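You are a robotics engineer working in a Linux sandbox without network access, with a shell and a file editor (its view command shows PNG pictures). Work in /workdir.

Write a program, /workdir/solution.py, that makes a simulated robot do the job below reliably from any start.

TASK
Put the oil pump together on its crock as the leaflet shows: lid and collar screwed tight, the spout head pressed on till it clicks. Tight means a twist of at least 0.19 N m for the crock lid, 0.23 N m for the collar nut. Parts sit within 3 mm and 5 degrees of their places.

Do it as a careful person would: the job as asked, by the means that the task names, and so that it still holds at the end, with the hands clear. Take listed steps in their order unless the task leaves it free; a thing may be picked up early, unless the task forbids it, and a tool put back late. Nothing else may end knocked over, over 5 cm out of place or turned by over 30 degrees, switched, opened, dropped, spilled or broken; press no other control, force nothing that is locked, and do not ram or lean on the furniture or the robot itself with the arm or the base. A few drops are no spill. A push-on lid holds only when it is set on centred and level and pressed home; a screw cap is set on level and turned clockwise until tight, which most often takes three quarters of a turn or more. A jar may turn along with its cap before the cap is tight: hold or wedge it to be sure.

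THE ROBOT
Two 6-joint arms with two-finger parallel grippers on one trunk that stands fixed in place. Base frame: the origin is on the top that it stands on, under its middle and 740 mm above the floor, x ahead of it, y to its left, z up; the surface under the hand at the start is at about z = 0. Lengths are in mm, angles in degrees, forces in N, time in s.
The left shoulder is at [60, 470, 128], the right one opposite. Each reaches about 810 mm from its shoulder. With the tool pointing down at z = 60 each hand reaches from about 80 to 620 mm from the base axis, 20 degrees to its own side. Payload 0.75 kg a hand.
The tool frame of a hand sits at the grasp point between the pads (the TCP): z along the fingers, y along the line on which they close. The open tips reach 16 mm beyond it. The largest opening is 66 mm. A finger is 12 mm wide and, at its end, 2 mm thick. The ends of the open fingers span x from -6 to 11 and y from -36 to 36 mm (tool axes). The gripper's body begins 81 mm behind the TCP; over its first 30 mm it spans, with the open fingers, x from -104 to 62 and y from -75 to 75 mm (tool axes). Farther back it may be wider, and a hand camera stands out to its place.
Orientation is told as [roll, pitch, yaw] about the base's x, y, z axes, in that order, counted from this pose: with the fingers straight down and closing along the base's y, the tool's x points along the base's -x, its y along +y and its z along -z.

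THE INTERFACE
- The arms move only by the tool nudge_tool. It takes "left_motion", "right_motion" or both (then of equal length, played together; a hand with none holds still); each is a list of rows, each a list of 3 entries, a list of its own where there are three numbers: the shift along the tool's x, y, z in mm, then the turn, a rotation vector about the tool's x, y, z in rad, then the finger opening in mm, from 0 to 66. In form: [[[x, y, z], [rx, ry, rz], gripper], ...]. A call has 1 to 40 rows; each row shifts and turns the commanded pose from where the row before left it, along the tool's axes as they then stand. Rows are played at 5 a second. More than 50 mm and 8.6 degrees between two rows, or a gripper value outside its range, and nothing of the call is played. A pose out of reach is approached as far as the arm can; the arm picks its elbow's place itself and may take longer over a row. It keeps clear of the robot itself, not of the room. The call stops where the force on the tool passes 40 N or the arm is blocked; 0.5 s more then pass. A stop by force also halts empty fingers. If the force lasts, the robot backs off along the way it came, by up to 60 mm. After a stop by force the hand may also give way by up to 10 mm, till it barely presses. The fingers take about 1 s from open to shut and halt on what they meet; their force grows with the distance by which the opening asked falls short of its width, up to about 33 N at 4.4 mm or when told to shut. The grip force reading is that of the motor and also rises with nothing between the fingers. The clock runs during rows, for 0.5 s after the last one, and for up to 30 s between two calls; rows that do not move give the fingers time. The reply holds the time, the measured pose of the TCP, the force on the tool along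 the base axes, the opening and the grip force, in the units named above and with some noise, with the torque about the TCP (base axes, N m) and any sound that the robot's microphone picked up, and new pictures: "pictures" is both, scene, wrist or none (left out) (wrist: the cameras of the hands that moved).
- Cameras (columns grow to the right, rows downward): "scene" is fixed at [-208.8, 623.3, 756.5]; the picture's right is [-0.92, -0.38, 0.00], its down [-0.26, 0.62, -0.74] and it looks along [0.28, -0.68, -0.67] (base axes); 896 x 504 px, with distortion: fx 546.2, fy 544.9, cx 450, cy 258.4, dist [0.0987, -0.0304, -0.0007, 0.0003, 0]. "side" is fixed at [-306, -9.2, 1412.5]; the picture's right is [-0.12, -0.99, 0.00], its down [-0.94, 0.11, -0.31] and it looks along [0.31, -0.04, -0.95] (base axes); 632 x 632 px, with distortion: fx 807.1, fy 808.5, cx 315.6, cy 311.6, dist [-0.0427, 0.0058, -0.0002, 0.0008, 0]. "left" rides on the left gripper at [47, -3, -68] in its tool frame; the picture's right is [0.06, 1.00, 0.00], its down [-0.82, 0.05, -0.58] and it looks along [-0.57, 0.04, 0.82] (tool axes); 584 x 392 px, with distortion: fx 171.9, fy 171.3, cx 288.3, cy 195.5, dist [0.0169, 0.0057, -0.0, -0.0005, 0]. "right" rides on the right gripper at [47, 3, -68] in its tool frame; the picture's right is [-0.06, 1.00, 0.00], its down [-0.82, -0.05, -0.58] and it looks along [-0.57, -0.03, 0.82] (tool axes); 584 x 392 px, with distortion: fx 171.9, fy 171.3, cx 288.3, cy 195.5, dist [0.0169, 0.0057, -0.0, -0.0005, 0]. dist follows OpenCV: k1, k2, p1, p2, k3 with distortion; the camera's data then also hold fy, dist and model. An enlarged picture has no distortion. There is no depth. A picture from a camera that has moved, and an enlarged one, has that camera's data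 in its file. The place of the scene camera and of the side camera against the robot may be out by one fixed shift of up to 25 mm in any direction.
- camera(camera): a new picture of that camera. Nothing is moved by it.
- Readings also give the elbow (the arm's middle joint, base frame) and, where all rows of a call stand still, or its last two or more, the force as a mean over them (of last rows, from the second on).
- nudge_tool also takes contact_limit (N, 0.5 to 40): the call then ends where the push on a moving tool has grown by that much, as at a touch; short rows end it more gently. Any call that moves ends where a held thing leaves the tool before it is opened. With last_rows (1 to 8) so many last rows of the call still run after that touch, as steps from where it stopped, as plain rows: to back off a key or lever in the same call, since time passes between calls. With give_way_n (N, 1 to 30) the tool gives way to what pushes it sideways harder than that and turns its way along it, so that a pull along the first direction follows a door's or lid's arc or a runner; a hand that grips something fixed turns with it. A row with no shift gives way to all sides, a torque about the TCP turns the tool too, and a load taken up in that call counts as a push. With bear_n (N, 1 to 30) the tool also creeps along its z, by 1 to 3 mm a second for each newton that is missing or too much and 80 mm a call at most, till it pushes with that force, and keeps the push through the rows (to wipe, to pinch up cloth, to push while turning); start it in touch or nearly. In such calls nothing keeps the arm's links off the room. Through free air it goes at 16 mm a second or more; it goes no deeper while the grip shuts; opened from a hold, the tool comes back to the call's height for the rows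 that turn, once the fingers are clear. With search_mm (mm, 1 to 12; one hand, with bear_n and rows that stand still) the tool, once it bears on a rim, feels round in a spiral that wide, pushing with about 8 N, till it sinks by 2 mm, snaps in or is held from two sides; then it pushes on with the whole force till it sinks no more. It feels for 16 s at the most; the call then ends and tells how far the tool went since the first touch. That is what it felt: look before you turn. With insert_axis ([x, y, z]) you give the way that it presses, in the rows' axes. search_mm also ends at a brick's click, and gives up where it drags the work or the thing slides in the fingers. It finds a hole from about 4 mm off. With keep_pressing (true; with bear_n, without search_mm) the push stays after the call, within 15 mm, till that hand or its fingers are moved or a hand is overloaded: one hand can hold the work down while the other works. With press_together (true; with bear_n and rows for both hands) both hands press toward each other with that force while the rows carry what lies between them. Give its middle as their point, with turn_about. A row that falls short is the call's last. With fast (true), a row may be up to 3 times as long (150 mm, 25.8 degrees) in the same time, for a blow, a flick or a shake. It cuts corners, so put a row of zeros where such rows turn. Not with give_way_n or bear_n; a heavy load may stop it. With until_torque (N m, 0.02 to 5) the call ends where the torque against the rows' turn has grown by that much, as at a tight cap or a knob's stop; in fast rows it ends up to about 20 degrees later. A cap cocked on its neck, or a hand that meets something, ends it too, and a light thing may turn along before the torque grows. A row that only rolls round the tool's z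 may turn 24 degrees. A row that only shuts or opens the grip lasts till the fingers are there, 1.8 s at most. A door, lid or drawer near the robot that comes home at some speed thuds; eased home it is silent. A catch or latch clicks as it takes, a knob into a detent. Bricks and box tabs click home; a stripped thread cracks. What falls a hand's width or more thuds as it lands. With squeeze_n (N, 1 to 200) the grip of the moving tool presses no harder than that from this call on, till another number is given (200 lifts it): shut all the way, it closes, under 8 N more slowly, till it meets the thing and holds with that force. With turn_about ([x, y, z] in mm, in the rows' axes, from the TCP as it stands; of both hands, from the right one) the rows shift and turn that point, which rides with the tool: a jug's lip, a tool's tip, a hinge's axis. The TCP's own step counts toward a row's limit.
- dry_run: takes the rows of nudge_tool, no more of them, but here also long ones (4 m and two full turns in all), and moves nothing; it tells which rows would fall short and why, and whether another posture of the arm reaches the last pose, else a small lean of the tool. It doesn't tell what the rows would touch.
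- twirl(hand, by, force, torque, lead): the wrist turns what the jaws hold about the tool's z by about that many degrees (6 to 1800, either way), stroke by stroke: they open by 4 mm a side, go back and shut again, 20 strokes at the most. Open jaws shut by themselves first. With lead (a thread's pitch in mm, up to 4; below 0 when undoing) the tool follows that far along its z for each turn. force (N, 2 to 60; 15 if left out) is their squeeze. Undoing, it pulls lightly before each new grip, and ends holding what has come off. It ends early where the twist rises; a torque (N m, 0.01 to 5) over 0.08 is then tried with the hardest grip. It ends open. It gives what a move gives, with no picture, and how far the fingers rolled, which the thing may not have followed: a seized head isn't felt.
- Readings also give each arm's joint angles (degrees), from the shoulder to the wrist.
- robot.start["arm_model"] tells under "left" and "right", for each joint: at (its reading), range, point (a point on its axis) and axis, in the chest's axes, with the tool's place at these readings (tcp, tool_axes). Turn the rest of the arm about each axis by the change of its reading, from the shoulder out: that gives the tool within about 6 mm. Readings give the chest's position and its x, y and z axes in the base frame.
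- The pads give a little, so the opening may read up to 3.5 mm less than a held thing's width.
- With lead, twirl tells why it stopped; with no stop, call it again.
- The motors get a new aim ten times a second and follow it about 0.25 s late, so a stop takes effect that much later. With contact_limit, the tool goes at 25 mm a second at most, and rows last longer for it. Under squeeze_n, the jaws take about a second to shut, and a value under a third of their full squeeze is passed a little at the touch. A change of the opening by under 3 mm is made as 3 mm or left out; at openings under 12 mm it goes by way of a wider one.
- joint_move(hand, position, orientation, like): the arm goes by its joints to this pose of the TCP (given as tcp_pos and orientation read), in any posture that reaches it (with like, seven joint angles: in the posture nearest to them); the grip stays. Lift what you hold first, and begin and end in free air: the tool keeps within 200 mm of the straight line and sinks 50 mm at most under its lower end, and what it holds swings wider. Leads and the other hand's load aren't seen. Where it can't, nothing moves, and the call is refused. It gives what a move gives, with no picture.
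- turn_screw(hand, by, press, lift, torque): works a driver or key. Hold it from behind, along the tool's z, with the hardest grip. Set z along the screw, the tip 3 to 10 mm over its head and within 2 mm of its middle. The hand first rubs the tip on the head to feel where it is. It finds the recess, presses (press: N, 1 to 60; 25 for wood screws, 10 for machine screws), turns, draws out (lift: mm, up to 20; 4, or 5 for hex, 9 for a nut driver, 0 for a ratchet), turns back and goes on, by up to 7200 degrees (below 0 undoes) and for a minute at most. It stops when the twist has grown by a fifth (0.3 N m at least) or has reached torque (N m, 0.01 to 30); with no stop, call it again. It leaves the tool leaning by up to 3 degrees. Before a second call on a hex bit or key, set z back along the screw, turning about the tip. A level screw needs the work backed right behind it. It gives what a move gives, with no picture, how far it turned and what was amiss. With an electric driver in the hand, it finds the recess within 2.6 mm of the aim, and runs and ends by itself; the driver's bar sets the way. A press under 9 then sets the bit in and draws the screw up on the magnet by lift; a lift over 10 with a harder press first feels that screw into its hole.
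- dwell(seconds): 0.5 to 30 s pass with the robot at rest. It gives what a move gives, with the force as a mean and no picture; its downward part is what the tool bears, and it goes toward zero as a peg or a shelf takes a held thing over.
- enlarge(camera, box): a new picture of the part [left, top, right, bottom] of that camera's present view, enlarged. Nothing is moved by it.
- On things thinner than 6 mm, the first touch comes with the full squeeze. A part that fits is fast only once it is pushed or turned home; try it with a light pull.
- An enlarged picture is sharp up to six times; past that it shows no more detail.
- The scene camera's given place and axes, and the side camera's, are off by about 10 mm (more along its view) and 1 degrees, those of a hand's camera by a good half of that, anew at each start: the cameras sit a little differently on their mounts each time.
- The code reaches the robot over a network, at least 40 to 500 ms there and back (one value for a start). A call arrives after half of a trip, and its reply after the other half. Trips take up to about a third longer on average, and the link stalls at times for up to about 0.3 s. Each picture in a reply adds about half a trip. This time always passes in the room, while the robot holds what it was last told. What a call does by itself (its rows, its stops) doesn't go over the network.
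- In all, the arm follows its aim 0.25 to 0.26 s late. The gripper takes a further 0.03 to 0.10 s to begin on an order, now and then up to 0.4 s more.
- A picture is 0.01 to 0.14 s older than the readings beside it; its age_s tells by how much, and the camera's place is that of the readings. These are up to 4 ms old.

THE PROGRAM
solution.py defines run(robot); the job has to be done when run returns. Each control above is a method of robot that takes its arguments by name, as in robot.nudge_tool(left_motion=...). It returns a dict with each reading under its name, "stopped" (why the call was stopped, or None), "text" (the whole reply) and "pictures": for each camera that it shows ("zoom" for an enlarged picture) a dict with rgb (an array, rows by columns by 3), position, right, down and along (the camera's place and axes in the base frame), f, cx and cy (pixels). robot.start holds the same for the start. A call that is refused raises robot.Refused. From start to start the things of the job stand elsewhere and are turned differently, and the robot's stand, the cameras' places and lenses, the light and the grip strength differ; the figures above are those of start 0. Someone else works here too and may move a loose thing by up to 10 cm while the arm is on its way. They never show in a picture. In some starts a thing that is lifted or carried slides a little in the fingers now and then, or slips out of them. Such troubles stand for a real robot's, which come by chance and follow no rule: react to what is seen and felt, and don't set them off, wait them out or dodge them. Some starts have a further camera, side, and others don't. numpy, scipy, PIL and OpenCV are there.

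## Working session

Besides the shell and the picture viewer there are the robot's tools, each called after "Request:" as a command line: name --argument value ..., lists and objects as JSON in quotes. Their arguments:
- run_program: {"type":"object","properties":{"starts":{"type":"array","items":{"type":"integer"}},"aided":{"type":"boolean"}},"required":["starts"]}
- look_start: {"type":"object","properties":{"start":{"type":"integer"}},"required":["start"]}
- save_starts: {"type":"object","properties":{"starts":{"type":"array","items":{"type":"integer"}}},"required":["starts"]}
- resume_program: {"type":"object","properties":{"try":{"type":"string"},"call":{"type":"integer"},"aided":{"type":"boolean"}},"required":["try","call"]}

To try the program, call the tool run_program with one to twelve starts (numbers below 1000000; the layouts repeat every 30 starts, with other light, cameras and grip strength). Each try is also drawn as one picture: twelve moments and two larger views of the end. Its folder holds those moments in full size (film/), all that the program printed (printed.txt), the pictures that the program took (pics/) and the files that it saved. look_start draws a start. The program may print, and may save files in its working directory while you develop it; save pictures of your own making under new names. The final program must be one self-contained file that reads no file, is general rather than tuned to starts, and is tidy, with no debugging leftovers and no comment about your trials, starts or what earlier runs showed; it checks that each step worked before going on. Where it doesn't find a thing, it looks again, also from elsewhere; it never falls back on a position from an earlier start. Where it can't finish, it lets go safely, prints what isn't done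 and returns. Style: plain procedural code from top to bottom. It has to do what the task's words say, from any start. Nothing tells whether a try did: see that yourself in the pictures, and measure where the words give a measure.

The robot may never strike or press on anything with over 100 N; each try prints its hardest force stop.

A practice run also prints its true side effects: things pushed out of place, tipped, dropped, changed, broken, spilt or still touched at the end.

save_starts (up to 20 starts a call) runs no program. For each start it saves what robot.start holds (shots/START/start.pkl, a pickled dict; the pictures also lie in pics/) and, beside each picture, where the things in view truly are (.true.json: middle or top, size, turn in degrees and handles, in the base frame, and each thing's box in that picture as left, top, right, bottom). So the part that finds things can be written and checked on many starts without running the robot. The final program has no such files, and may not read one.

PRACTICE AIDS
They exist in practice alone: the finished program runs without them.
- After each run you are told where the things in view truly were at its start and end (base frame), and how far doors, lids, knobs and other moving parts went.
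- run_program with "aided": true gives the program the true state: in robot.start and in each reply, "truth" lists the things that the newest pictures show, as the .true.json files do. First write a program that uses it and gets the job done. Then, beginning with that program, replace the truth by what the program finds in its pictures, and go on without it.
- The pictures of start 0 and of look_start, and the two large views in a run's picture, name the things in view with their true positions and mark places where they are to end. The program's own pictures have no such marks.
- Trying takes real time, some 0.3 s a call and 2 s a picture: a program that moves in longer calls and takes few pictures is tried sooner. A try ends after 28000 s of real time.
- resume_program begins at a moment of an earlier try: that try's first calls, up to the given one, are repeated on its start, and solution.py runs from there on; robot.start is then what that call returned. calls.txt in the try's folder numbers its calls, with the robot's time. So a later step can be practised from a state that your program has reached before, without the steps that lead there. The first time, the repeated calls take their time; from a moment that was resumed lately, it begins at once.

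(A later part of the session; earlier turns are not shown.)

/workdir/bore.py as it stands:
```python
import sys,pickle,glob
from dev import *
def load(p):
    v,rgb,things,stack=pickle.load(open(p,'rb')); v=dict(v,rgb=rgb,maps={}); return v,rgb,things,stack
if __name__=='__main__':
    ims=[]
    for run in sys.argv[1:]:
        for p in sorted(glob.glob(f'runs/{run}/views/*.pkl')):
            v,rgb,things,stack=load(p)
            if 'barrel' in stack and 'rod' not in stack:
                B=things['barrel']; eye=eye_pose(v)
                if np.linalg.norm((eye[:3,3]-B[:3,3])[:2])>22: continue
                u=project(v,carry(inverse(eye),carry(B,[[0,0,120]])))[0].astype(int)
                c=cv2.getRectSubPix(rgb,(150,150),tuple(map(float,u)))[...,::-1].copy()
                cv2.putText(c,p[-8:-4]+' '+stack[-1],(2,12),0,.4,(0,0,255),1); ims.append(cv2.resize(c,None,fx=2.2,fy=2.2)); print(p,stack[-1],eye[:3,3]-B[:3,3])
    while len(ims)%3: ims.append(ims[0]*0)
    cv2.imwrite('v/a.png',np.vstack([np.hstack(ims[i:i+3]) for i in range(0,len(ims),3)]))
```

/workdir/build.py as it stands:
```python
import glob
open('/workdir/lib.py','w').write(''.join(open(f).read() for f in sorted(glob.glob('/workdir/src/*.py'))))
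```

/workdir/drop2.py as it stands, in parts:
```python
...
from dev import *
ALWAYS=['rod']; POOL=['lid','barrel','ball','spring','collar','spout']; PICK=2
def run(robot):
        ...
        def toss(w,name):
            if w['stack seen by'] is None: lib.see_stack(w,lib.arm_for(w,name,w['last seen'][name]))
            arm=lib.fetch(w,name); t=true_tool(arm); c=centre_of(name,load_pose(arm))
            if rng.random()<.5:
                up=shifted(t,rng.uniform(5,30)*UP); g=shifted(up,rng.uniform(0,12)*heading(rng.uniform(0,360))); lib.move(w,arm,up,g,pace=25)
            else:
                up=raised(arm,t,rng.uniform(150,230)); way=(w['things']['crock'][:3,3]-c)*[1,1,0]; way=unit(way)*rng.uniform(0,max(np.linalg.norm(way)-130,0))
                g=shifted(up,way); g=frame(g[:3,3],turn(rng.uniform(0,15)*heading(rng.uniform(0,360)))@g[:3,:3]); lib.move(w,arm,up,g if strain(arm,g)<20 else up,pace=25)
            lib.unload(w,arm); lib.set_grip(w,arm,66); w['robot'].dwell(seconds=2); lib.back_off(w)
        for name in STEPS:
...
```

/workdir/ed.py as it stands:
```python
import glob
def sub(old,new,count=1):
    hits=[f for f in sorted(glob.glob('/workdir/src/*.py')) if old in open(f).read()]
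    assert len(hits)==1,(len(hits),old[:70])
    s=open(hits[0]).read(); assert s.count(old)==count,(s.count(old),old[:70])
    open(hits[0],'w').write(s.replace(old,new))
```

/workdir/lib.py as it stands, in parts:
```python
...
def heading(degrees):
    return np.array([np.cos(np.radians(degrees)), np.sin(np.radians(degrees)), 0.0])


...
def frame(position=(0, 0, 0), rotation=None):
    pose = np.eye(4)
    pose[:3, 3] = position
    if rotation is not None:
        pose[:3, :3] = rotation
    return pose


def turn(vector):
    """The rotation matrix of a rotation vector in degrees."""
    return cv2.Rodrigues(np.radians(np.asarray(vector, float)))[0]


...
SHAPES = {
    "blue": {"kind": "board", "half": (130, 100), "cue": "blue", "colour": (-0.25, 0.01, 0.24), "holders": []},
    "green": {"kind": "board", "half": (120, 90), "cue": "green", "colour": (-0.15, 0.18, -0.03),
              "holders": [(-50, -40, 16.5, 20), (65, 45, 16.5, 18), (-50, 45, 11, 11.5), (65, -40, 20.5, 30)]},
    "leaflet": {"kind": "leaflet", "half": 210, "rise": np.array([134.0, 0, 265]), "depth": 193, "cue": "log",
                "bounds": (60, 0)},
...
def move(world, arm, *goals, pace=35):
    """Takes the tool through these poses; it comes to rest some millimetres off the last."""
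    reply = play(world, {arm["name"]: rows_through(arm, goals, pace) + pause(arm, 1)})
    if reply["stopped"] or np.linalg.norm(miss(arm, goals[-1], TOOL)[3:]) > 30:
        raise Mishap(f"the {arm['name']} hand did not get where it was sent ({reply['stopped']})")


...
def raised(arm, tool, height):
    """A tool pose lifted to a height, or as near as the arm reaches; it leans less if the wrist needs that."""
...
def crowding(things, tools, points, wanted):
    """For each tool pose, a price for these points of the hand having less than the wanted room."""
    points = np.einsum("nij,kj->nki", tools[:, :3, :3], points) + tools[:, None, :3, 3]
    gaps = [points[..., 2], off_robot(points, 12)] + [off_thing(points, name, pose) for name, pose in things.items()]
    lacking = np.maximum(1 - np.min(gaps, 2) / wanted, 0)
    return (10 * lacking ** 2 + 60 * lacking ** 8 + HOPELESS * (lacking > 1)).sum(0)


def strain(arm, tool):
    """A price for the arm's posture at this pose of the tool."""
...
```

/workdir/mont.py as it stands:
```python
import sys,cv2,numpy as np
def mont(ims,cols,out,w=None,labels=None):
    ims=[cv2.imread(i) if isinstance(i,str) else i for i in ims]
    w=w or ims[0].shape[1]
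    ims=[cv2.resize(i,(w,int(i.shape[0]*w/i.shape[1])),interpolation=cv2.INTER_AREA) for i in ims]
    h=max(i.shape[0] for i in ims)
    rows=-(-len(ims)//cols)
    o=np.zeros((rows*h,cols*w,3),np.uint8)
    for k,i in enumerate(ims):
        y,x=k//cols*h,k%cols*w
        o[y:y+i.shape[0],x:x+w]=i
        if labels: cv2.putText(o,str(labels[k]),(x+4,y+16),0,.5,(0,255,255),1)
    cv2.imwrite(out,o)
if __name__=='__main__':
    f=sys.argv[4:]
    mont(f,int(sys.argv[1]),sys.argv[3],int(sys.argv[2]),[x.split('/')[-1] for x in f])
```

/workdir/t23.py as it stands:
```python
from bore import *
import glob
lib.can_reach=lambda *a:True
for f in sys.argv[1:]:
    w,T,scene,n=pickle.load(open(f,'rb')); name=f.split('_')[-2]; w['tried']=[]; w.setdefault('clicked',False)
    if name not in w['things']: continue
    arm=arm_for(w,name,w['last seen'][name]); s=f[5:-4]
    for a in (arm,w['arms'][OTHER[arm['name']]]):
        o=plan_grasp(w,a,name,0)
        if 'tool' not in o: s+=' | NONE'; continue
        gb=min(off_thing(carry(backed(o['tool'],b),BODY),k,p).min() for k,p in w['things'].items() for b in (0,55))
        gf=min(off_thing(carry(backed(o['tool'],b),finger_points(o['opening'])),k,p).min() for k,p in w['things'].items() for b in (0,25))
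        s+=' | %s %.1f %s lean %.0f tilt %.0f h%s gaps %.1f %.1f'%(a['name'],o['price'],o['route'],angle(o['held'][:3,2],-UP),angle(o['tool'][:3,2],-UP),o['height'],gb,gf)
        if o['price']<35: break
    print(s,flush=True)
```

Request:
run_program --starts '[150,151,152,153,155,157,158,160,161,163,166,168]' --aided true

```text
start 150: the program ran to its end; ended at 499 s after 281 calls; force stops 0; side effects: none; picture: runs/039_start150/film.png
truly, at the start (base frame, mm): pump barrel middle [71.0, -350.0, 60.0], turned -38.0 degrees; valve ball middle [156.0, -165.0, 17.0], turned 26.0 degrees; pump spring middle [267.0, -188.0, 34.0], turned -82.0 degrees; piston rod middle [119.0, -278.0, 56.0], turned -95.0 degrees; crock lid middle [252.0, 157.0, 31.0], turned 111.0 degrees; collar nut middle [23.0, 155.0, 16.0], turned 78.0 degrees; spout head middle [50.0, 314.0, 25.0], turned -177.0 degrees; oil pump leaflet middle [434.0, -51.0, 133.0], turned -92.0 degrees; napkin middle [362.0, -571.0, 16.0], its own corners [[402.0, -603.0, 1.0], [350.0, -662.0, 16.0], [258.0, -541.0, 1.0], [460.0, -445.0, 1.0]], 34% lying open; stoneware crock middle [187.0, -20.0, 54.0], turned -90.0 degrees; blue drying board middle [167.0, 220.0, 4.0], turned -90.0 degrees; green drying board middle [171.0, -241.0, 15.0], turned -93.0 degrees
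truly, at the end (base frame, mm): pump barrel middle [188.0, -21.0, 88.0], turned -168.0 degrees; valve ball middle [156.0, -165.0, 17.0], turned 26.0 degrees; pump spring middle [267.0, -188.0, 34.0], turned -82.0 degrees; piston rod middle [119.0, -278.0, 56.0], turned -95.0 degrees; crock lid middle [188.0, -21.0, 117.0], turned 15.0 degrees; collar nut middle [23.0, 155.0, 16.0], turned 78.0 degrees; spout head middle [50.0, 314.0, 25.0], turned -177.0 degrees; green drying board middle [171.0, -241.0, 15.0], turned -93.0 degrees; blue drying board middle [167.0, 220.0, 4.0], turned -90.0 degrees; stoneware crock middle [188.0, -21.0, 54.0], turned -93.0 degrees; oil pump leaflet middle [434.0, -51.0, 133.0], turned -92.0 degrees; napkin middle [362.0, -571.0, 16.0], its own corners [[402.0, -603.0, 1.0], [350.0, -662.0, 16.0], [258.0, -541.0, 1.0], [460.0, -445.0, 1.0]], 34% lying open
-- barrel dropped [69.0, -350.0, 60.0] tilt 0 call 191
Mishap: there is no room to grasp the ball.
Mishap: there is no room to grasp the ball.
Mishap: there is no room to grasp the ball.
Mishap: there is no room to grasp the ball.
Mishap: there is no room to grasp the ball.
Mishap: there is no room to grasp the ball.
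FAILED ball

start 151: the program ran to its end; ended at 434 s after 267 calls; force stops 0; side effects: none; picture: runs/039_start151/film.png
truly, at the start (base frame, mm): pump barrel middle [170.0, -296.0, 68.0], turned -62.0 degrees; valve ball middle [283.0, -202.0, 17.0], turned 152.0 degrees; pump spring middle [157.0, -171.0, 34.0], turned 83.0 degrees; piston rod middle [117.0, -290.0, 56.0], turned -90.0 degrees; crock lid middle [227.0, 220.0, 31.0], turned -90.0 degrees; collar nut middle [131.0, 85.0, 11.0], turned -100.0 degrees; spout head middle [6.0, 307.0, 17.0], turned -67.0 degrees; oil pump leaflet middle [435.0, -29.0, 133.0], turned -97.0 degrees; stoneware crock middle [187.0, -20.0, 54.0], turned -90.0 degrees; blue drying board middle [167.0, 220.0, 4.0], turned -90.0 degrees; green drying board middle [167.0, -250.0, 15.0], turned -90.0 degrees
truly, at the end (base frame, mm): pump barrel middle [188.0, -22.0, 88.0], turned -130.0 degrees; valve ball middle [283.0, -202.0, 17.0], turned 152.0 degrees; pump spring middle [157.0, -171.0, 34.0], turned 83.0 degrees; piston rod middle [117.0, -290.0, 56.0], turned -90.0 degrees; crock lid middle [188.0, -21.0, 117.0], turned 0.0 degrees; collar nut middle [131.0, 85.0, 11.0], turned -100.0 degrees; spout head middle [7.0, 307.0, 17.0], turned -67.0 degrees; green drying board middle [167.0, -250.0, 15.0], turned -90.0 degrees; blue drying board middle [167.0, 220.0, 4.0], turned -90.0 degrees; stoneware crock middle [188.0, -21.0, 54.0], turned -91.0 degrees; napkin middle [362.0, -571.0, 16.0], its own corners [[402.0, -603.0, 1.0], [350.0, -662.0, 16.0], [258.0, -541.0, 1.0], [460.0, -445.0, 1.0]], 34% lying open; oil pump leaflet middle [435.0, -29.0, 133.0], turned -97.0 degrees
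-- lid dropped [222.0, 224.0, 31.0] tilt 0 call 64
Mishap: there is no room to grasp the ball.
Mishap: there is no room to grasp the ball.
Mishap: there is no room to grasp the ball.
Mishap: there is no room to grasp the ball.
Mishap: there is no room to grasp the ball.
Mishap: there is no room to grasp the ball.
FAILED ball

start 152: the program ran to its end; ended at 426 s after 239 calls; force stops 0; side effects: none; picture: runs/039_start152/film.png
truly, at the start (base frame, mm): pump barrel middle [65.0, -248.0, 68.0], turned 0.0 degrees; valve ball middle [181.0, -193.0, 17.0], turned 105.0 degrees; pump spring middle [232.0, -205.0, 34.0], turned -90.0 degrees; piston rod middle [117.0, -290.0, 56.0], turned -90.0 degrees; crock lid middle [223.0, 122.0, 31.0], turned -26.0 degrees; collar nut middle [23.0, 164.0, 16.0], turned -150.0 degrees; spout head middle [249.0, 287.0, 25.0], turned 139.0 degrees; oil pump leaflet middle [436.0, -15.0, 133.0], turned -88.0 degrees; stoneware crock middle [187.0, -20.0, 54.0], turned -90.0 degrees; green drying board middle [167.0, -250.0, 15.0], turned -90.0 degrees; blue drying board middle [167.0, 220.0, 4.0], turned -90.0 degrees
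truly, at the end (base frame, mm): pump barrel middle [187.0, -20.0, 88.0], turned 76.0 degrees; valve ball middle [181.0, -193.0, 17.0], turned 105.0 degrees; pump spring middle [232.0, -205.0, 34.0], turned -90.0 degrees; piston rod middle [117.0, -290.0, 56.0], turned -90.0 degrees; crock lid middle [187.0, -21.0, 117.0], turned -111.0 degrees; collar nut middle [23.0, 164.0, 16.0], turned -150.0 degrees; spout head middle [249.0, 287.0, 25.0], turned 139.0 degrees; green drying board middle [167.0, -250.0, 15.0], turned -90.0 degrees; blue drying board middle [167.0, 220.0, 4.0], turned -90.0 degrees; stoneware crock middle [187.0, -21.0, 54.0], turned -93.0 degrees; napkin middle [362.0, -571.0, 16.0], its own corners [[402.0, -603.0, 1.0], [350.0, -662.0, 16.0], [258.0, -541.0, 1.0], [460.0, -445.0, 1.0]], 34% lying open; oil pump leaflet middle [436.0, -15.0, 133.0], turned -88.0 degrees
Mishap: there is no room to grasp the ball.
Mishap: there is no room to grasp the ball.
Mishap: there is no room to grasp the ball.
Mishap: there is no room to grasp the ball.
Mishap: there is no room to grasp the ball.
Mishap: there is no room to grasp the ball.
FAILED ball

start 153: the program ran to its end; ended at 406 s after 269 calls; force stops 0; side effects: none; picture: runs/039_start153/film.png
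truly, at the start (base frame, mm): pump barrel middle [49.0, -223.0, 68.0], turned 72.0 degrees; valve ball middle [117.0, -205.0, 17.0], turned -90.0 degrees; pump spring middle [266.0, -180.0, 34.0], turned 40.0 degrees; piston rod middle [117.0, -290.0, 56.0], turned -90.0 degrees; crock lid middle [225.0, 186.0, 31.0], turned -170.0 degrees; collar nut middle [104.0, 88.0, 11.0], turned -90.0 degrees; spout head middle [4.0, 277.0, 17.0], turned -120.0 degrees; oil pump leaflet middle [439.0, 56.0, 133.0], turned -98.0 degrees; stoneware crock middle [187.0, -20.0, 54.0], turned -90.0 degrees; blue drying board middle [167.0, 220.0, 4.0], turned -90.0 degrees; green drying board middle [167.0, -250.0, 15.0], turned -90.0 degrees
truly, at the end (base frame, mm): pump barrel middle [188.0, -21.0, 88.0], turned -10.0 degrees; valve ball middle [117.0, -205.0, 17.0], turned -90.0 degrees; pump spring middle [266.0, -180.0, 34.0], turned 40.0 degrees; piston rod middle [117.0, -290.0, 56.0], turned -90.0 degrees; crock lid middle [187.0, -21.0, 117.0], turned 110.0 degrees; collar nut middle [104.0, 88.0, 11.0], turned -90.0 degrees; spout head middle [4.0, 277.0, 17.0], turned -120.0 degrees; green drying board middle [167.0, -250.0, 15.0], turned -90.0 degrees; blue drying board middle [167.0, 220.0, 4.0], turned -90.0 degrees; stoneware crock middle [187.0, -21.0, 54.0], turned -91.0 degrees; napkin middle [362.0, -571.0, 16.0], its own corners [[403.0, -603.0, 1.0], [351.0, -662.0, 16.0], [258.0, -541.0, 1.0], [460.0, -445.0, 1.0]], 34% lying open; oil pump leaflet middle [439.0, 56.0, 133.0], turned -98.0 degrees
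-- barrel dropped [136.0, -76.0, 17.0] tilt 88 call 181
Mishap: there is no room to grasp the ball.
Mishap: there is no room to grasp the ball.
Mishap: there is no room to grasp the ball.
Mishap: there is no room to grasp the ball.
Mishap: there is no room to grasp the ball.
Mishap: there is no room to grasp the ball.
FAILED ball

start 155: the program ran to its end; ended at 595 s after 409 calls; force stops 0; side effects: none; picture: runs/039_start155/film.png
truly, at the start (base frame, mm): pump barrel middle [27.0, -328.0, 68.0], turned 167.0 degrees; valve ball middle [15.0, -154.0, 9.0], turned 102.0 degrees; pump spring middle [237.0, -151.0, 26.0], turned 72.0 degrees; piston rod middle [79.0, -298.0, 56.0], turned -92.0 degrees; crock lid middle [177.0, 220.0, 31.0], turned -90.0 degrees; collar nut middle [218.0, 107.0, 17.0], turned 53.0 degrees; spout head middle [6.0, 273.0, 25.0], turned -113.0 degrees; oil pump leaflet middle [378.0, 11.0, 133.0], turned -90.0 degrees; stoneware crock middle [137.0, -20.0, 54.0], turned -90.0 degrees; green drying board middle [130.0, -260.0, 15.0], turned -92.0 degrees; blue drying board middle [117.0, 220.0, 4.0], turned -90.0 degrees
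truly, at the end (base frame, mm): pump barrel middle [27.0, -328.0, 68.0], turned 167.0 degrees; valve ball middle [15.0, -154.0, 9.0], turned 102.0 degrees; pump spring middle [237.0, -151.0, 26.0], turned 72.0 degrees; piston rod middle [79.0, -298.0, 56.0], turned -92.0 degrees; crock lid middle [142.0, 62.0, 49.0], turned 147.0 degrees; collar nut middle [219.0, 107.0, 17.0], turned 53.0 degrees; spout head middle [6.0, 273.0, 25.0], turned -113.0 degrees; green drying board middle [130.0, -260.0, 15.0], turned -92.0 degrees; blue drying board middle [117.0, 220.0, 4.0], turned -90.0 degrees; napkin middle [312.0, -571.0, 16.0], its own corners [[352.0, -603.0, 1.0], [300.0, -662.0, 16.0], [208.0, -541.0, 1.0], [410.0, -445.0, 1.0]], 34% lying open; stoneware crock middle [137.0, -20.0, 54.0], turned -90.0 degrees; oil pump leaflet middle [378.0, 11.0, 133.0], turned -90.0 degrees
-- lid dropped [142.0, 62.0, 49.0] tilt 95 call 63
Mishap: the lid is nowhere to be seen.
Mishap: the lid is nowhere to be seen.
Mishap: the lid is nowhere to be seen.
Mishap: the lid is nowhere to be seen.
Mishap: the lid is nowhere to be seen.
Mishap: the lid is nowhere to be seen.
FAILED lid

start 157: the program ran to its end; ended at 525 s after 271 calls; force stops 0; side effects: none; picture: runs/039_start157/film.png
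truly, at the start (base frame, mm): pump barrel middle [16.0, -235.0, 60.0], turned -55.0 degrees; valve ball middle [274.0, -203.0, 17.0], turned 100.0 degrees; pump spring middle [115.0, -166.0, 34.0], turned 117.0 degrees; piston rod middle [117.0, -290.0, 56.0], turned -90.0 degrees; crock lid middle [227.0, 220.0, 31.0], turned -90.0 degrees; collar nut middle [266.0, 129.0, 19.0], turned 86.0 degrees; spout head middle [98.0, 245.0, 25.0], turned 25.0 degrees; oil pump leaflet middle [439.0, -57.0, 133.0], turned -98.0 degrees; stoneware crock middle [187.0, -20.0, 54.0], turned -90.0 degrees; blue drying board middle [167.0, 220.0, 4.0], turned -90.0 degrees; green drying board middle [167.0, -250.0, 15.0], turned -90.0 degrees
truly, at the end (base frame, mm): pump barrel middle [187.0, -20.0, 88.0], turned -149.0 degrees; valve ball middle [274.0, -203.0, 17.0], turned 100.0 degrees; pump spring middle [115.0, -166.0, 34.0], turned 117.0 degrees; piston rod middle [117.0, -290.0, 56.0], turned -90.0 degrees; crock lid middle [187.0, -20.0, 117.0], turned -41.0 degrees; collar nut middle [266.0, 129.0, 19.0], turned 86.0 degrees; spout head middle [98.0, 245.0, 25.0], turned 25.0 degrees; green drying board middle [167.0, -250.0, 15.0], turned -90.0 degrees; blue drying board middle [167.0, 220.0, 4.0], turned -90.0 degrees; stoneware crock middle [187.0, -20.0, 54.0], turned -90.0 degrees; oil pump leaflet middle [439.0, -57.0, 133.0], turned -98.0 degrees; napkin middle [362.0, -571.0, 16.0], its own corners [[402.0, -603.0, 1.0], [350.0, -662.0, 16.0], [258.0, -541.0, 1.0], [460.0, -445.0, 1.0]], 34% lying open
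-- barrel dropped [15.0, -231.0, 60.0] tilt 0 call 170
Mishap: there is no room to grasp the ball.
Mishap: there is no room to grasp the ball.
Mishap: there is no room to grasp the ball.
Mishap: there is no room to grasp the ball.
Mishap: there is no room to grasp the ball.
Mishap: there is no room to grasp the ball.
FAILED ball

start 158: the program ran to its end; ended at 993 s after 626 calls; force stops 0; side effects: none; picture: runs/039_start158/film.png
truly, at the start (base frame, mm): pump barrel middle [41.0, -262.0, 68.0], turned -77.0 degrees; valve ball middle [295.0, -167.0, 9.0], turned 56.0 degrees; pump spring middle [63.0, -170.0, 34.0], turned 14.0 degrees; piston rod middle [102.0, -279.0, 56.0], turned -76.0 degrees; crock lid middle [71.0, 154.0, 31.0], turned 17.0 degrees; collar nut middle [218.0, 97.0, 11.0], turned 64.0 degrees; spout head middle [108.0, 321.0, 25.0], turned -126.0 degrees; oil pump leaflet middle [423.0, -46.0, 133.0], turned -90.0 degrees; stoneware crock middle [187.0, -20.0, 54.0], turned -90.0 degrees; green drying board middle [141.0, -228.0, 15.0], turned -76.0 degrees; blue drying board middle [121.0, 217.0, 4.0], turned -81.0 degrees
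truly, at the end (base frame, mm): pump barrel middle [90.0, -244.0, 67.0], turned -73.0 degrees; valve ball middle [295.0, -167.0, 9.0], turned 56.0 degrees; pump spring middle [63.0, -170.0, 34.0], turned 14.0 degrees; piston rod middle [101.0, -282.0, 56.0], turned -76.0 degrees; crock lid middle [187.0, -21.0, 117.0], turned -43.0 degrees; collar nut middle [218.0, 97.0, 11.0], turned 64.0 degrees; spout head middle [108.0, 321.0, 25.0], turned -126.0 degrees; green drying board middle [141.0, -228.0, 15.0], turned -76.0 degrees; blue drying board middle [121.0, 217.0, 4.0], turned -81.0 degrees; napkin middle [362.0, -571.0, 16.0], its own corners [[402.0, -603.0, 1.0], [350.0, -662.0, 16.0], [258.0, -541.0, 1.0], [460.0, -445.0, 1.0]], 34% lying open; stoneware crock middle [187.0, -21.0, 54.0], turned -91.0 degrees; oil pump leaflet middle [423.0, -46.0, 133.0], turned -90.0 degrees
-- barrel dropped [90.0, -244.0, 67.0] tilt 28 call 183
Mishap: the barrel is nowhere to be seen.
Mishap: the barrel is nowhere to be seen.
Mishap: the barrel is nowhere to be seen.
Mishap: the barrel is nowhere to be seen.
Mishap: the barrel is nowhere to be seen.
Mishap: the barrel is nowhere to be seen.
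FAILED barrel

start 160: the program ran to its end; ended at 407 s after 258 calls; force stops 0; side effects: none; picture: runs/039_start160/film.png
truly, at the start (base frame, mm): pump barrel middle [72.0, -252.0, 68.0], turned 87.0 degrees; valve ball middle [64.0, -151.0, 9.0], turned -53.0 degrees; pump spring middle [134.0, -184.0, 34.0], turned 83.0 degrees; piston rod middle [116.0, -304.0, 56.0], turned -90.0 degrees; crock lid middle [227.0, 219.0, 31.0], turned -93.0 degrees; collar nut middle [127.0, 114.0, 17.0], turned -99.0 degrees; spout head middle [76.0, 257.0, 25.0], turned -59.0 degrees; oil pump leaflet middle [439.0, 36.0, 133.0], turned -86.0 degrees; stoneware crock middle [187.0, -20.0, 54.0], turned -90.0 degrees; blue drying board middle [167.0, 222.0, 4.0], turned -93.0 degrees; green drying board middle [166.0, -264.0, 15.0], turned -90.0 degrees
truly, at the end (base frame, mm): pump barrel middle [188.0, -20.0, 88.0], turned 166.0 degrees; valve ball middle [64.0, -151.0, 9.0], turned -53.0 degrees; pump spring middle [134.0, -184.0, 34.0], turned 83.0 degrees; piston rod middle [116.0, -304.0, 56.0], turned -90.0 degrees; crock lid middle [188.0, -21.0, 117.0], turned -49.0 degrees; collar nut middle [127.0, 114.0, 17.0], turned -99.0 degrees; spout head middle [76.0, 257.0, 25.0], turned -59.0 degrees; green drying board middle [166.0, -264.0, 15.0], turned -90.0 degrees; blue drying board middle [167.0, 222.0, 4.0], turned -93.0 degrees; stoneware crock middle [188.0, -21.0, 54.0], turned -91.0 degrees; napkin middle [362.0, -571.0, 16.0], its own corners [[402.0, -603.0, 1.0], [350.0, -662.0, 16.0], [258.0, -541.0, 1.0], [460.0, -445.0, 1.0]], 34% lying open; oil pump leaflet middle [439.0, 36.0, 133.0], turned -86.0 degrees
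Mishap: there is no room to grasp the ball.
Mishap: there is no room to grasp the ball.
Mishap: there is no room to grasp the ball.
Mishap: there is no room to grasp the ball.
Mishap: there is no room to grasp the ball.
Mishap: there is no room to grasp the ball.
TOSS FAILED ball
-- ball dropped [64.0, -151.0, 9.0] tilt 0 call 240
Mishap: there is no room to grasp the ball.
Mishap: there is no room to grasp the ball.
Mishap: there is no room to grasp the ball.
Mishap: there is no room to grasp the ball.
Mishap: there is no room to grasp the ball.
Mishap: there is no room to grasp the ball.
FAILED ball

start 161: the program ran to its end; ended at 435 s after 261 calls; force stops 0; side effects: none; picture: runs/039_start161/film.png
truly, at the start (base frame, mm): pump barrel middle [192.0, -258.0, 68.0], turned -168.0 degrees; valve ball middle [266.0, -203.0, 17.0], turned 84.0 degrees; pump spring middle [141.0, -202.0, 34.0], turned -82.0 degrees; piston rod middle [103.0, -294.0, 56.0], turned -89.0 degrees; crock lid middle [236.0, 153.0, 31.0], turned -20.0 degrees; collar nut middle [58.0, 136.0, 19.0], turned 64.0 degrees; spout head middle [181.0, 288.0, 25.0], turned -155.0 degrees; oil pump leaflet middle [435.0, 68.0, 133.0], turned -88.0 degrees; stoneware crock middle [187.0, -20.0, 54.0], turned -90.0 degrees; blue drying board middle [168.0, 215.0, 4.0], turned -86.0 degrees; green drying board middle [152.0, -253.0, 15.0], turned -89.0 degrees
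truly, at the end (base frame, mm): pump barrel middle [191.0, -25.0, 88.0], turned 142.0 degrees; valve ball middle [265.0, -202.0, 17.0], turned 84.0 degrees; pump spring middle [141.0, -202.0, 34.0], turned -82.0 degrees; piston rod middle [103.0, -293.0, 56.0], turned -89.0 degrees; crock lid middle [191.0, -24.0, 117.0], turned -104.0 degrees; collar nut middle [58.0, 136.0, 19.0], turned 64.0 degrees; spout head middle [181.0, 288.0, 25.0], turned -155.0 degrees; green drying board middle [152.0, -253.0, 15.0], turned -89.0 degrees; blue drying board middle [168.0, 215.0, 4.0], turned -86.0 degrees; stoneware crock middle [191.0, -24.0, 54.0], turned -98.0 degrees; oil pump leaflet middle [435.0, 68.0, 133.0], turned -88.0 degrees; napkin middle [362.0, -571.0, 16.0], its own corners [[403.0, -603.0, 1.0], [351.0, -662.0, 16.0], [258.0, -541.0, 1.0], [460.0, -445.0, 1.0]], 34% lying open
-- barrel dropped [217.0, -236.0, 26.0] tilt 88 call 176
Mishap: there is no room to grasp the ball.
Mishap: there is no room to grasp the ball.
Mishap: there is no room to grasp the ball.
Mishap: there is no room to grasp the ball.
Mishap: there is no room to grasp the ball.
Mishap: there is no room to grasp the ball.
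FAILED ball

start 163: the program ran to its end; ended at 456 s after 272 calls; force stops 0; side effects: none; picture: runs/039_start163/film.png
truly, at the start (base frame, mm): pump barrel middle [15.0, -246.0, 60.0], turned 82.0 degrees; valve ball middle [98.0, -168.0, 17.0], turned -136.0 degrees; pump spring middle [249.0, -182.0, 34.0], turned -36.0 degrees; piston rod middle [117.0, -290.0, 56.0], turned -90.0 degrees; crock lid middle [227.0, 220.0, 31.0], turned -90.0 degrees; collar nut middle [268.0, 108.0, 17.0], turned -64.0 degrees; spout head middle [127.0, 320.0, 25.0], turned -93.0 degrees; oil pump leaflet middle [422.0, 4.0, 133.0], turned -88.0 degrees; stoneware crock middle [187.0, -20.0, 54.0], turned -90.0 degrees; blue drying board middle [167.0, 220.0, 4.0], turned -90.0 degrees; green drying board middle [167.0, -250.0, 15.0], turned -90.0 degrees
truly, at the end (base frame, mm): pump barrel middle [188.0, -21.0, 88.0], turned -35.0 degrees; valve ball middle [98.0, -168.0, 17.0], turned -136.0 degrees; pump spring middle [249.0, -182.0, 34.0], turned -36.0 degrees; piston rod middle [117.0, -290.0, 56.0], turned -90.0 degrees; crock lid middle [187.0, -21.0, 117.0], turned -44.0 degrees; collar nut middle [268.0, 108.0, 17.0], turned -64.0 degrees; spout head middle [127.0, 320.0, 25.0], turned -93.0 degrees; green drying board middle [167.0, -250.0, 15.0], turned -90.0 degrees; blue drying board middle [167.0, 220.0, 4.0], turned -90.0 degrees; stoneware crock middle [187.0, -21.0, 54.0], turned -91.0 degrees; napkin middle [362.0, -571.0, 16.0], its own corners [[403.0, -603.0, 1.0], [351.0, -662.0, 16.0], [258.0, -541.0, 1.0], [460.0, -445.0, 1.0]], 34% lying open; oil pump leaflet middle [422.0, 4.0, 133.0], turned -88.0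 degrees
-- lid dropped [219.0, 172.0, 31.0] tilt 0 call 62
Mishap: there is no room to grasp the ball.
Mishap: there is no room to grasp the ball.
Mishap: there is no room to grasp the ball.
Mishap: there is no room to grasp the ball.
Mishap: there is no room to grasp the ball.
Mishap: there is no room to grasp the ball.
FAILED ball

start 166: the program ran to its end; ended at 415 s after 249 calls; force stops 0; side effects: none; picture: runs/039_start166/film.png
truly, at the start (base frame, mm): pump barrel middle [29.0, -265.0, 60.0], turned -122.0 degrees; valve ball middle [83.0, -194.0, 17.0], turned -30.0 degrees; pump spring middle [232.0, -205.0, 34.0], turned -90.0 degrees; piston rod middle [117.0, -290.0, 56.0], turned -90.0 degrees; crock lid middle [224.0, 181.0, 31.0], turned -147.0 degrees; collar nut middle [28.0, 219.0, 17.0], turned -100.0 degrees; spout head middle [245.0, 348.0, 18.0], turned 144.0 degrees; oil pump leaflet middle [430.0, 46.0, 133.0], turned -86.0 degrees; stoneware crock middle [187.0, -20.0, 54.0], turned -90.0 degrees; blue drying board middle [167.0, 220.0, 4.0], turned -90.0 degrees; green drying board middle [167.0, -250.0, 15.0], turned -90.0 degrees
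truly, at the end (base frame, mm): pump barrel middle [187.0, -21.0, 88.0], turned 126.0 degrees; valve ball middle [83.0, -194.0, 17.0], turned -30.0 degrees; pump spring middle [232.0, -205.0, 34.0], turned -90.0 degrees; piston rod middle [117.0, -290.0, 56.0], turned -90.0 degrees; crock lid middle [187.0, -21.0, 117.0], turned -74.0 degrees; collar nut middle [28.0, 219.0, 17.0], turned -100.0 degrees; spout head middle [245.0, 348.0, 18.0], turned 144.0 degrees; green drying board middle [167.0, -250.0, 15.0], turned -90.0 degrees; blue drying board middle [167.0, 220.0, 4.0], turned -90.0 degrees; stoneware crock middle [187.0, -21.0, 54.0], turned -91.0 degrees; napkin middle [362.0, -571.0, 16.0], its own corners [[402.0, -603.0, 1.0], [350.0, -662.0, 16.0], [258.0, -541.0, 1.0], [460.0, -445.0, 1.0]], 34% lying open; oil pump leaflet middle [430.0, 46.0, 133.0], turned -86.0 degrees
Mishap: there is no room to grasp the ball.
Mishap: there is no room to grasp the ball.
Mishap: there is no room to grasp the ball.
Mishap: there is no room to grasp the ball.
Mishap: there is no room to grasp the ball.
Mishap: there is no room to grasp the ball.
FAILED ball

start 168: the program ran to its end; ended at 465 s after 306 calls; force stops 0; side effects: none; picture: runs/039_start168/film.png
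truly, at the start (base frame, mm): pump barrel middle [83.0, -306.0, 68.0], turned -156.0 degrees; valve ball middle [46.0, -153.0, 9.0], turned -114.0 degrees; pump spring middle [183.0, -203.0, 34.0], turned 114.0 degrees; piston rod middle [134.0, -297.0, 56.0], turned -87.0 degrees; crock lid middle [227.0, 220.0, 31.0], turned -90.0 degrees; collar nut middle [39.0, 167.0, 19.0], turned -107.0 degrees; spout head middle [231.0, 314.0, 25.0], turned -85.0 degrees; oil pump leaflet middle [441.0, -30.0, 133.0], turned -90.0 degrees; blue drying board middle [167.0, 220.0, 4.0], turned -90.0 degrees; stoneware crock middle [187.0, -20.0, 54.0], turned -90.0 degrees; green drying board middle [181.0, -254.0, 15.0], turned -87.0 degrees
truly, at the end (base frame, mm): pump barrel middle [189.0, -21.0, 88.0], turned 145.0 degrees; valve ball middle [46.0, -153.0, 9.0], turned -114.0 degrees; pump spring middle [183.0, -203.0, 34.0], turned 114.0 degrees; piston rod middle [134.0, -297.0, 56.0], turned -87.0 degrees; crock lid middle [188.0, -21.0, 117.0], turned -57.0 degrees; collar nut middle [39.0, 167.0, 19.0], turned -107.0 degrees; spout head middle [231.0, 314.0, 25.0], turned -85.0 degrees; green drying board middle [181.0, -254.0, 15.0], turned -87.0 degrees; blue drying board middle [167.0, 220.0, 4.0], turned -90.0 degrees; stoneware crock middle [188.0, -21.0, 54.0], turned -91.0 degrees; napkin middle [362.0, -571.0, 16.0], its own corners [[402.0, -603.0, 1.0], [350.0, -662.0, 16.0], [258.0, -541.0, 1.0], [460.0, -445.0, 1.0]], 34% lying open; oil pump leaflet middle [441.0, -30.0, 133.0], turned -90.0 degrees
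-- lid dropped [233.0, 226.0, 31.0] tilt 0 call 65
-- barrel dropped [85.0, -312.0, 68.0] tilt 0 call 215
Mishap: there is no room to grasp the ball.
Mishap: there is no room to grasp the ball.
Mishap: there is no room to grasp the ball.
Mishap: there is no room to grasp the ball.
Mishap: there is no room to grasp the ball.
Mishap: there is no room to grasp the ball.
FAILED ball
```

```bash
cd /workdir; python - <<'E'
from ed import sub
sub('''        endwise = width == SHAPES[name]["bounds"][1]
''','''        endwise = name == "spring" and width == SHAPES[name]["bounds"][1]
''')
sub('''# Where the width is the part's length, it is taken by its ends.''','''# Where the width is the spring's length, it is taken by its ends.''')
E
python build.py; grep -l "slipped" runs/0{2,3}*/printed.txt | grep -v "^runs/038" ; for f in $(grep -l "slipped" runs/0{2,3}*/trace.txt | grep -v "^runs/038"); do echo == $f; grep -B3 -A2 "slipped" $f | cut -c1-200 | head -24; done 2>/dev/null | head -120
```

```text
runs/028_start5/printed.txt
runs/031_start5/printed.txt
runs/034_start14/printed.txt
runs/034_start36/printed.txt
runs/036_start62/printed.txt
runs/037_start92/printed.txt
== runs/028_start5/trace.txt
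[551]   grip 0 -> 42.1 29.8
[555]   glide True 37->61 now 61.3 lag [ 1.1  0.7  0.1 -0. ] lat 3.1 Fz [-8, -7, -9, -8]
[556]    !! stopped in row 10 (left hand): the held thing left the tool; the commanded pose is now the measured one heard: thud | stopped in row 10 (left hand): the held thing left the tool; the comma
[556]   EXC Mishap('the spout slipped out of the fingers')
[556]   truth spout [415.0, 310.0, 15.0] yaw 82.0 tilt 78 [-19.0, 50.0] {}
[556]   truth crock [138.0, -21.0, 54.0] yaw -92.0 tilt 0 [0.0, 108.0] {}
== runs/031_start5/trace.txt
[681]   grip 0 -> 42.5 29.8
[685]   glide True 42->66 now 56.2 lag [-0.3  4.4  6.1  9.4] lat 2.1 Fz [-4, -5, -6, -3]
[686]    !! stopped in row 6 (left hand): the held thing left the tool; the commanded pose is now the measured one stopped in row 6 (left hand): the held thing left the tool; the commanded pose is now
[686]   EXC Mishap('the spout slipped out of the fingers')
[686]   truth spout [103.0, 293.0, 25.0] yaw 39.0 tilt 180 [8.0, 41.0] {}
[686]   truth crock [138.0, -21.0, 54.0] yaw -92.0 tilt 0 [0.0, 108.0] {}
== runs/034_start14/trace.txt
[54]   grip 0 -> 51.5 28.7
[58]   glide True 48->72 now 71.3 lag [3.  0.3 1.2 0.5] lat 2.8 Fz [-7, -6, -9, -7]
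[59]    !! stopped in row 4 (left hand): the held thing left the tool; the commanded pose is now the measured one stopped in row 4 (left hand): the held thing left the tool; the commanded pose is now 
[59]   EXC Mishap('the lid slipped out of the fingers')
[59]   truth lid [183.0, 142.0, 31.0] yaw 7.0 tilt 0 [8.0, 54.0] {}
[59]   truth crock [187.0, -20.0, 54.0] yaw -90.0 tilt 0 [0.0, 108.0] {}
== runs/034_start36/trace.txt
[466]   grip 0 -> 49.7 32.8
[470]   glide True 30->54 now 53.9 lag [ 0.9  0.8 -0.9 -0.2] lat 2.0 Fz [-5, -8, -7, -8]
[471]    !! stopped in row 5 (left hand): the held thing left the tool; the commanded pose is now the measured one stopped in row 5 (left hand): the held thing left the tool; the commanded pose is now
[471]   EXC Mishap('the collar slipped out of the fingers')
[471]   truth collar [97.0, 242.0, 19.0] yaw -65.0 tilt 0 [8.0, 31.0] {}
[471]   truth crock [188.0, -21.0, 54.0] yaw -92.0 tilt 0 [0.0, 108.0] {}
== runs/036_start62/trace.txt
[54]   grip 0 -> 52.9 32.7
[58]   glide True 48->72 now 72.1 lag [ 4.1  0.1  0.4 -0.1] lat 2.5 Fz [-6, -8, -8, -8]
[59]    !! stopped in row 7 (left hand): the held thing left the tool; the commanded pose is now the measured one stopped in row 7 (left hand): the held thing left the tool; the commanded pose is now 
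[59]   EXC Mishap('the lid slipped out of the fingers')
[59]   truth lid [236.0, 114.0, 30.0] yaw -24.0 tilt 9 [-2.0, 63.0] {}
[59]   truth crock [187.0, -20.0, 54.0] yaw -90.0 tilt 0 [0.0, 108.0] {}
== runs/037_start92/trace.txt
[404]   grip 0 -> 49.9 32.7
[408]   glide True 28->52 now 53.3 lag [ 2.3  1.8 -0.  -1.4] lat 1.7 Fz [-8, -8, -8, -5]
[409]    !! stopped in row 5 (left hand): the held thing left the tool; the commanded pose is now the measured one stopped in row 5 (left hand): the held thing left the tool; the commanded pose is now
[409]   EXC Mishap('the collar slipped out of the fingers')
[409]   truth collar [38.0, 95.0, 15.0] yaw 121.0 tilt 170 [-2.0, 32.0] {}
[409]   truth crock [189.0, -21.0, 54.0] yaw -92.0 tilt 0 [0.0, 108.0] {}
--
[492]   grip 0 -> 49.5 32.5
[496]   glide True 23->47 now 48.4 lag [ 3.   0.9  0.3 -1. ] lat 1.3 Fz [-6, -8, -8, -8]
[497]    !! stopped in row 4 (left hand): the held thing left the tool; the commanded pose is now the measured one stopped in row 4 (left hand): the held thing left the tool; the commanded pose is now
[497]   EXC Mishap('the collar slipped out of the fingers')
[497]   truth collar [26.0, 93.0, 11.0] yaw 144.0 tilt 180 [0.0, 23.0] {}
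[497]   truth crock [189.0, -21.0, 54.0] yaw -92.0 tilt 0 [0.0, 108.0] {}
```

```bash
cd /workdir; ls runs/039_start155/ runs/039_start155/views | head -60 | tr '\n' ' '; cat raw.py; ls runs/039_start158/views | tr '\n' ' ' | cut -c1-600
```

```text
runs/039_start155/: calls.txt film film.png pics plays.pkl printed.txt s solution.py trace.txt views w_lid_120.pkl w_lid_178.pkl w_lid_236.pkl w_lid_294.pkl w_lid_352.pkl w_lid_63.pkl  runs/039_start155/views: 0003.pkl 0004.pkl 0006.pkl 0007.pkl 0009.pkl 0010.pkl 0012.pkl 0013.pkl 0015.pkl 0016.pkl 0018.pkl 0019.pkl 0021.pkl 0022.pkl 0024.pkl 0025.pkl 0027.pkl 0028.pkl 0030.pkl 0031.pkl 0033.pkl 0034.pkl 0037.pkl 0039.pkl 0042.pkl 0065.pkl 0067.pkl 0069.pkl 0071.pkl 0073.pkl 0077.pkl 0078.pkl 0080.pkl 0081.pkl 0083.pkl 0084.pkl 0086.pkl 0087.pkl 0089.pkl 0090.pkl 0092.pkl import sys,cv2,pickle,numpy as np
from mont import mont
ims=[]; run=None
for a in sys.argv[2:]:
    if '_' in a: run=a; continue
    rgb=pickle.load(open('runs/%s/views/%04d.pkl'%(run,int(a)),'rb'))[1]
    im=cv2.resize(rgb[...,::-1].copy(),(584,392)); cv2.putText(im,a,(4,16),0,.5,(0,0,255),1); ims.append(im)
c=int(sys.argv[1]); mont(ims,c,'v/a.png',min(584,1760//c))
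0003.pkl 0004.pkl 0006.pkl 0007.pkl 0009.pkl 0010.pkl 0012.pkl 0013.pkl 0015.pkl 0016.pkl 0018.pkl 0019.pkl 0021.pkl 0022.pkl 0024.pkl 0025.pkl 0027.pkl 0028.pkl 0030.pkl 0031.pkl 0033.pkl 0034.pkl 0037.pkl 0039.pkl 0042.pkl 0063.pkl 0076.pkl 0097.pkl 0156.pkl 0159.pkl 0162.pkl 0185.pkl 0188.pkl 0190.pkl 0192.pkl 0195.pkl 0197.pkl 0201.pkl 0202.pkl 0204.pkl 0205.pkl 0207.pkl 0208.pkl 0210.pkl 0211.pkl 0213.pkl 0214.pkl 0216.pkl 0217.pkl 0219.pkl 0220.pkl 0222.pkl 0223.pkl 0225.pkl 0226.pkl 0228.pkl 0229.pkl 0231.pkl 0232.pkl 0235.pkl 0237.pkl 0239.pkl 0241.pkl 0243.pkl 0245.pkl 0247.pkl 0248.p
```

```bash
cd /workdir; python - <<'E'
s=open('drop2.py').read()
s=s.replace("ALWAYS=['rod']; POOL=['lid','barrel','ball','spring','collar','spout']; PICK=2","ALWAYS=['rod','collar','spout']; POOL=['lid','lid','ball','spring']; PICK=1")
a=s.index("            if rng.random()<.5:"); b=s.index("            lib.unload")
s=s[:a]+'''            up=raised(arm,t,t[2,3]+rng.uniform(70,150))
            for k in range(30):
                g=frame(up[:3,3],turn(rng.uniform(0,15 if name in('lid','ball') else 45)*heading(rng.uniform(0,360)))@up[:3,:3])
                if strain(arm,g)<10 and crowding(w['things'],g[None],BODY,20)[0]<3: break
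            else: g=up
            lib.move(w,arm,up,g,pace=25)
'''+s[b:]
open('drop2.py','w').write(s)
E
cp drop2.py solution.py; python t23.py runs/039_start150/w_ball_2*.pkl 2>&1 | head -2; python t23.py runs/037_start74/w_{lid,barrel,ball,spring,rod,collar,spout}_*.pkl
```

```text
039_start150/w_ball_263 | right 9.7 straight lean 0 tilt 0 h9 gaps 18.3 3.1
039_start150/w_ball_266 | right 9.8 straight lean 0 tilt 0 h9 gaps 18.3 3.0
037_start74/w_lid_34 | left 11.8 straight lean 0 tilt 1 h28.5 gaps 27.5 5.5
037_start74/w_barrel_162 | right 7.6 straight lean 0 tilt 0 h116 gaps 76.1 12.0
037_start74/w_ball_229 | right 9.4 straight lean 0 tilt 0 h9 gaps 27.3 3.0
037_start74/w_spring_282 | right 18.2 straight lean 72 tilt 18 h44 gaps 41.7 9.4
037_start74/w_rod_337 | right 6.8 straight lean 0 tilt 0 h82 gaps 76.0 12.0
037_start74/w_collar_394 | left 8.3 straight lean 0 tilt 1 h13 gaps 62.1 5.0
037_start74/w_spout_564 | left 10.3 straight lean 12 tilt 11 h24.5 gaps 72.5 11.0
```

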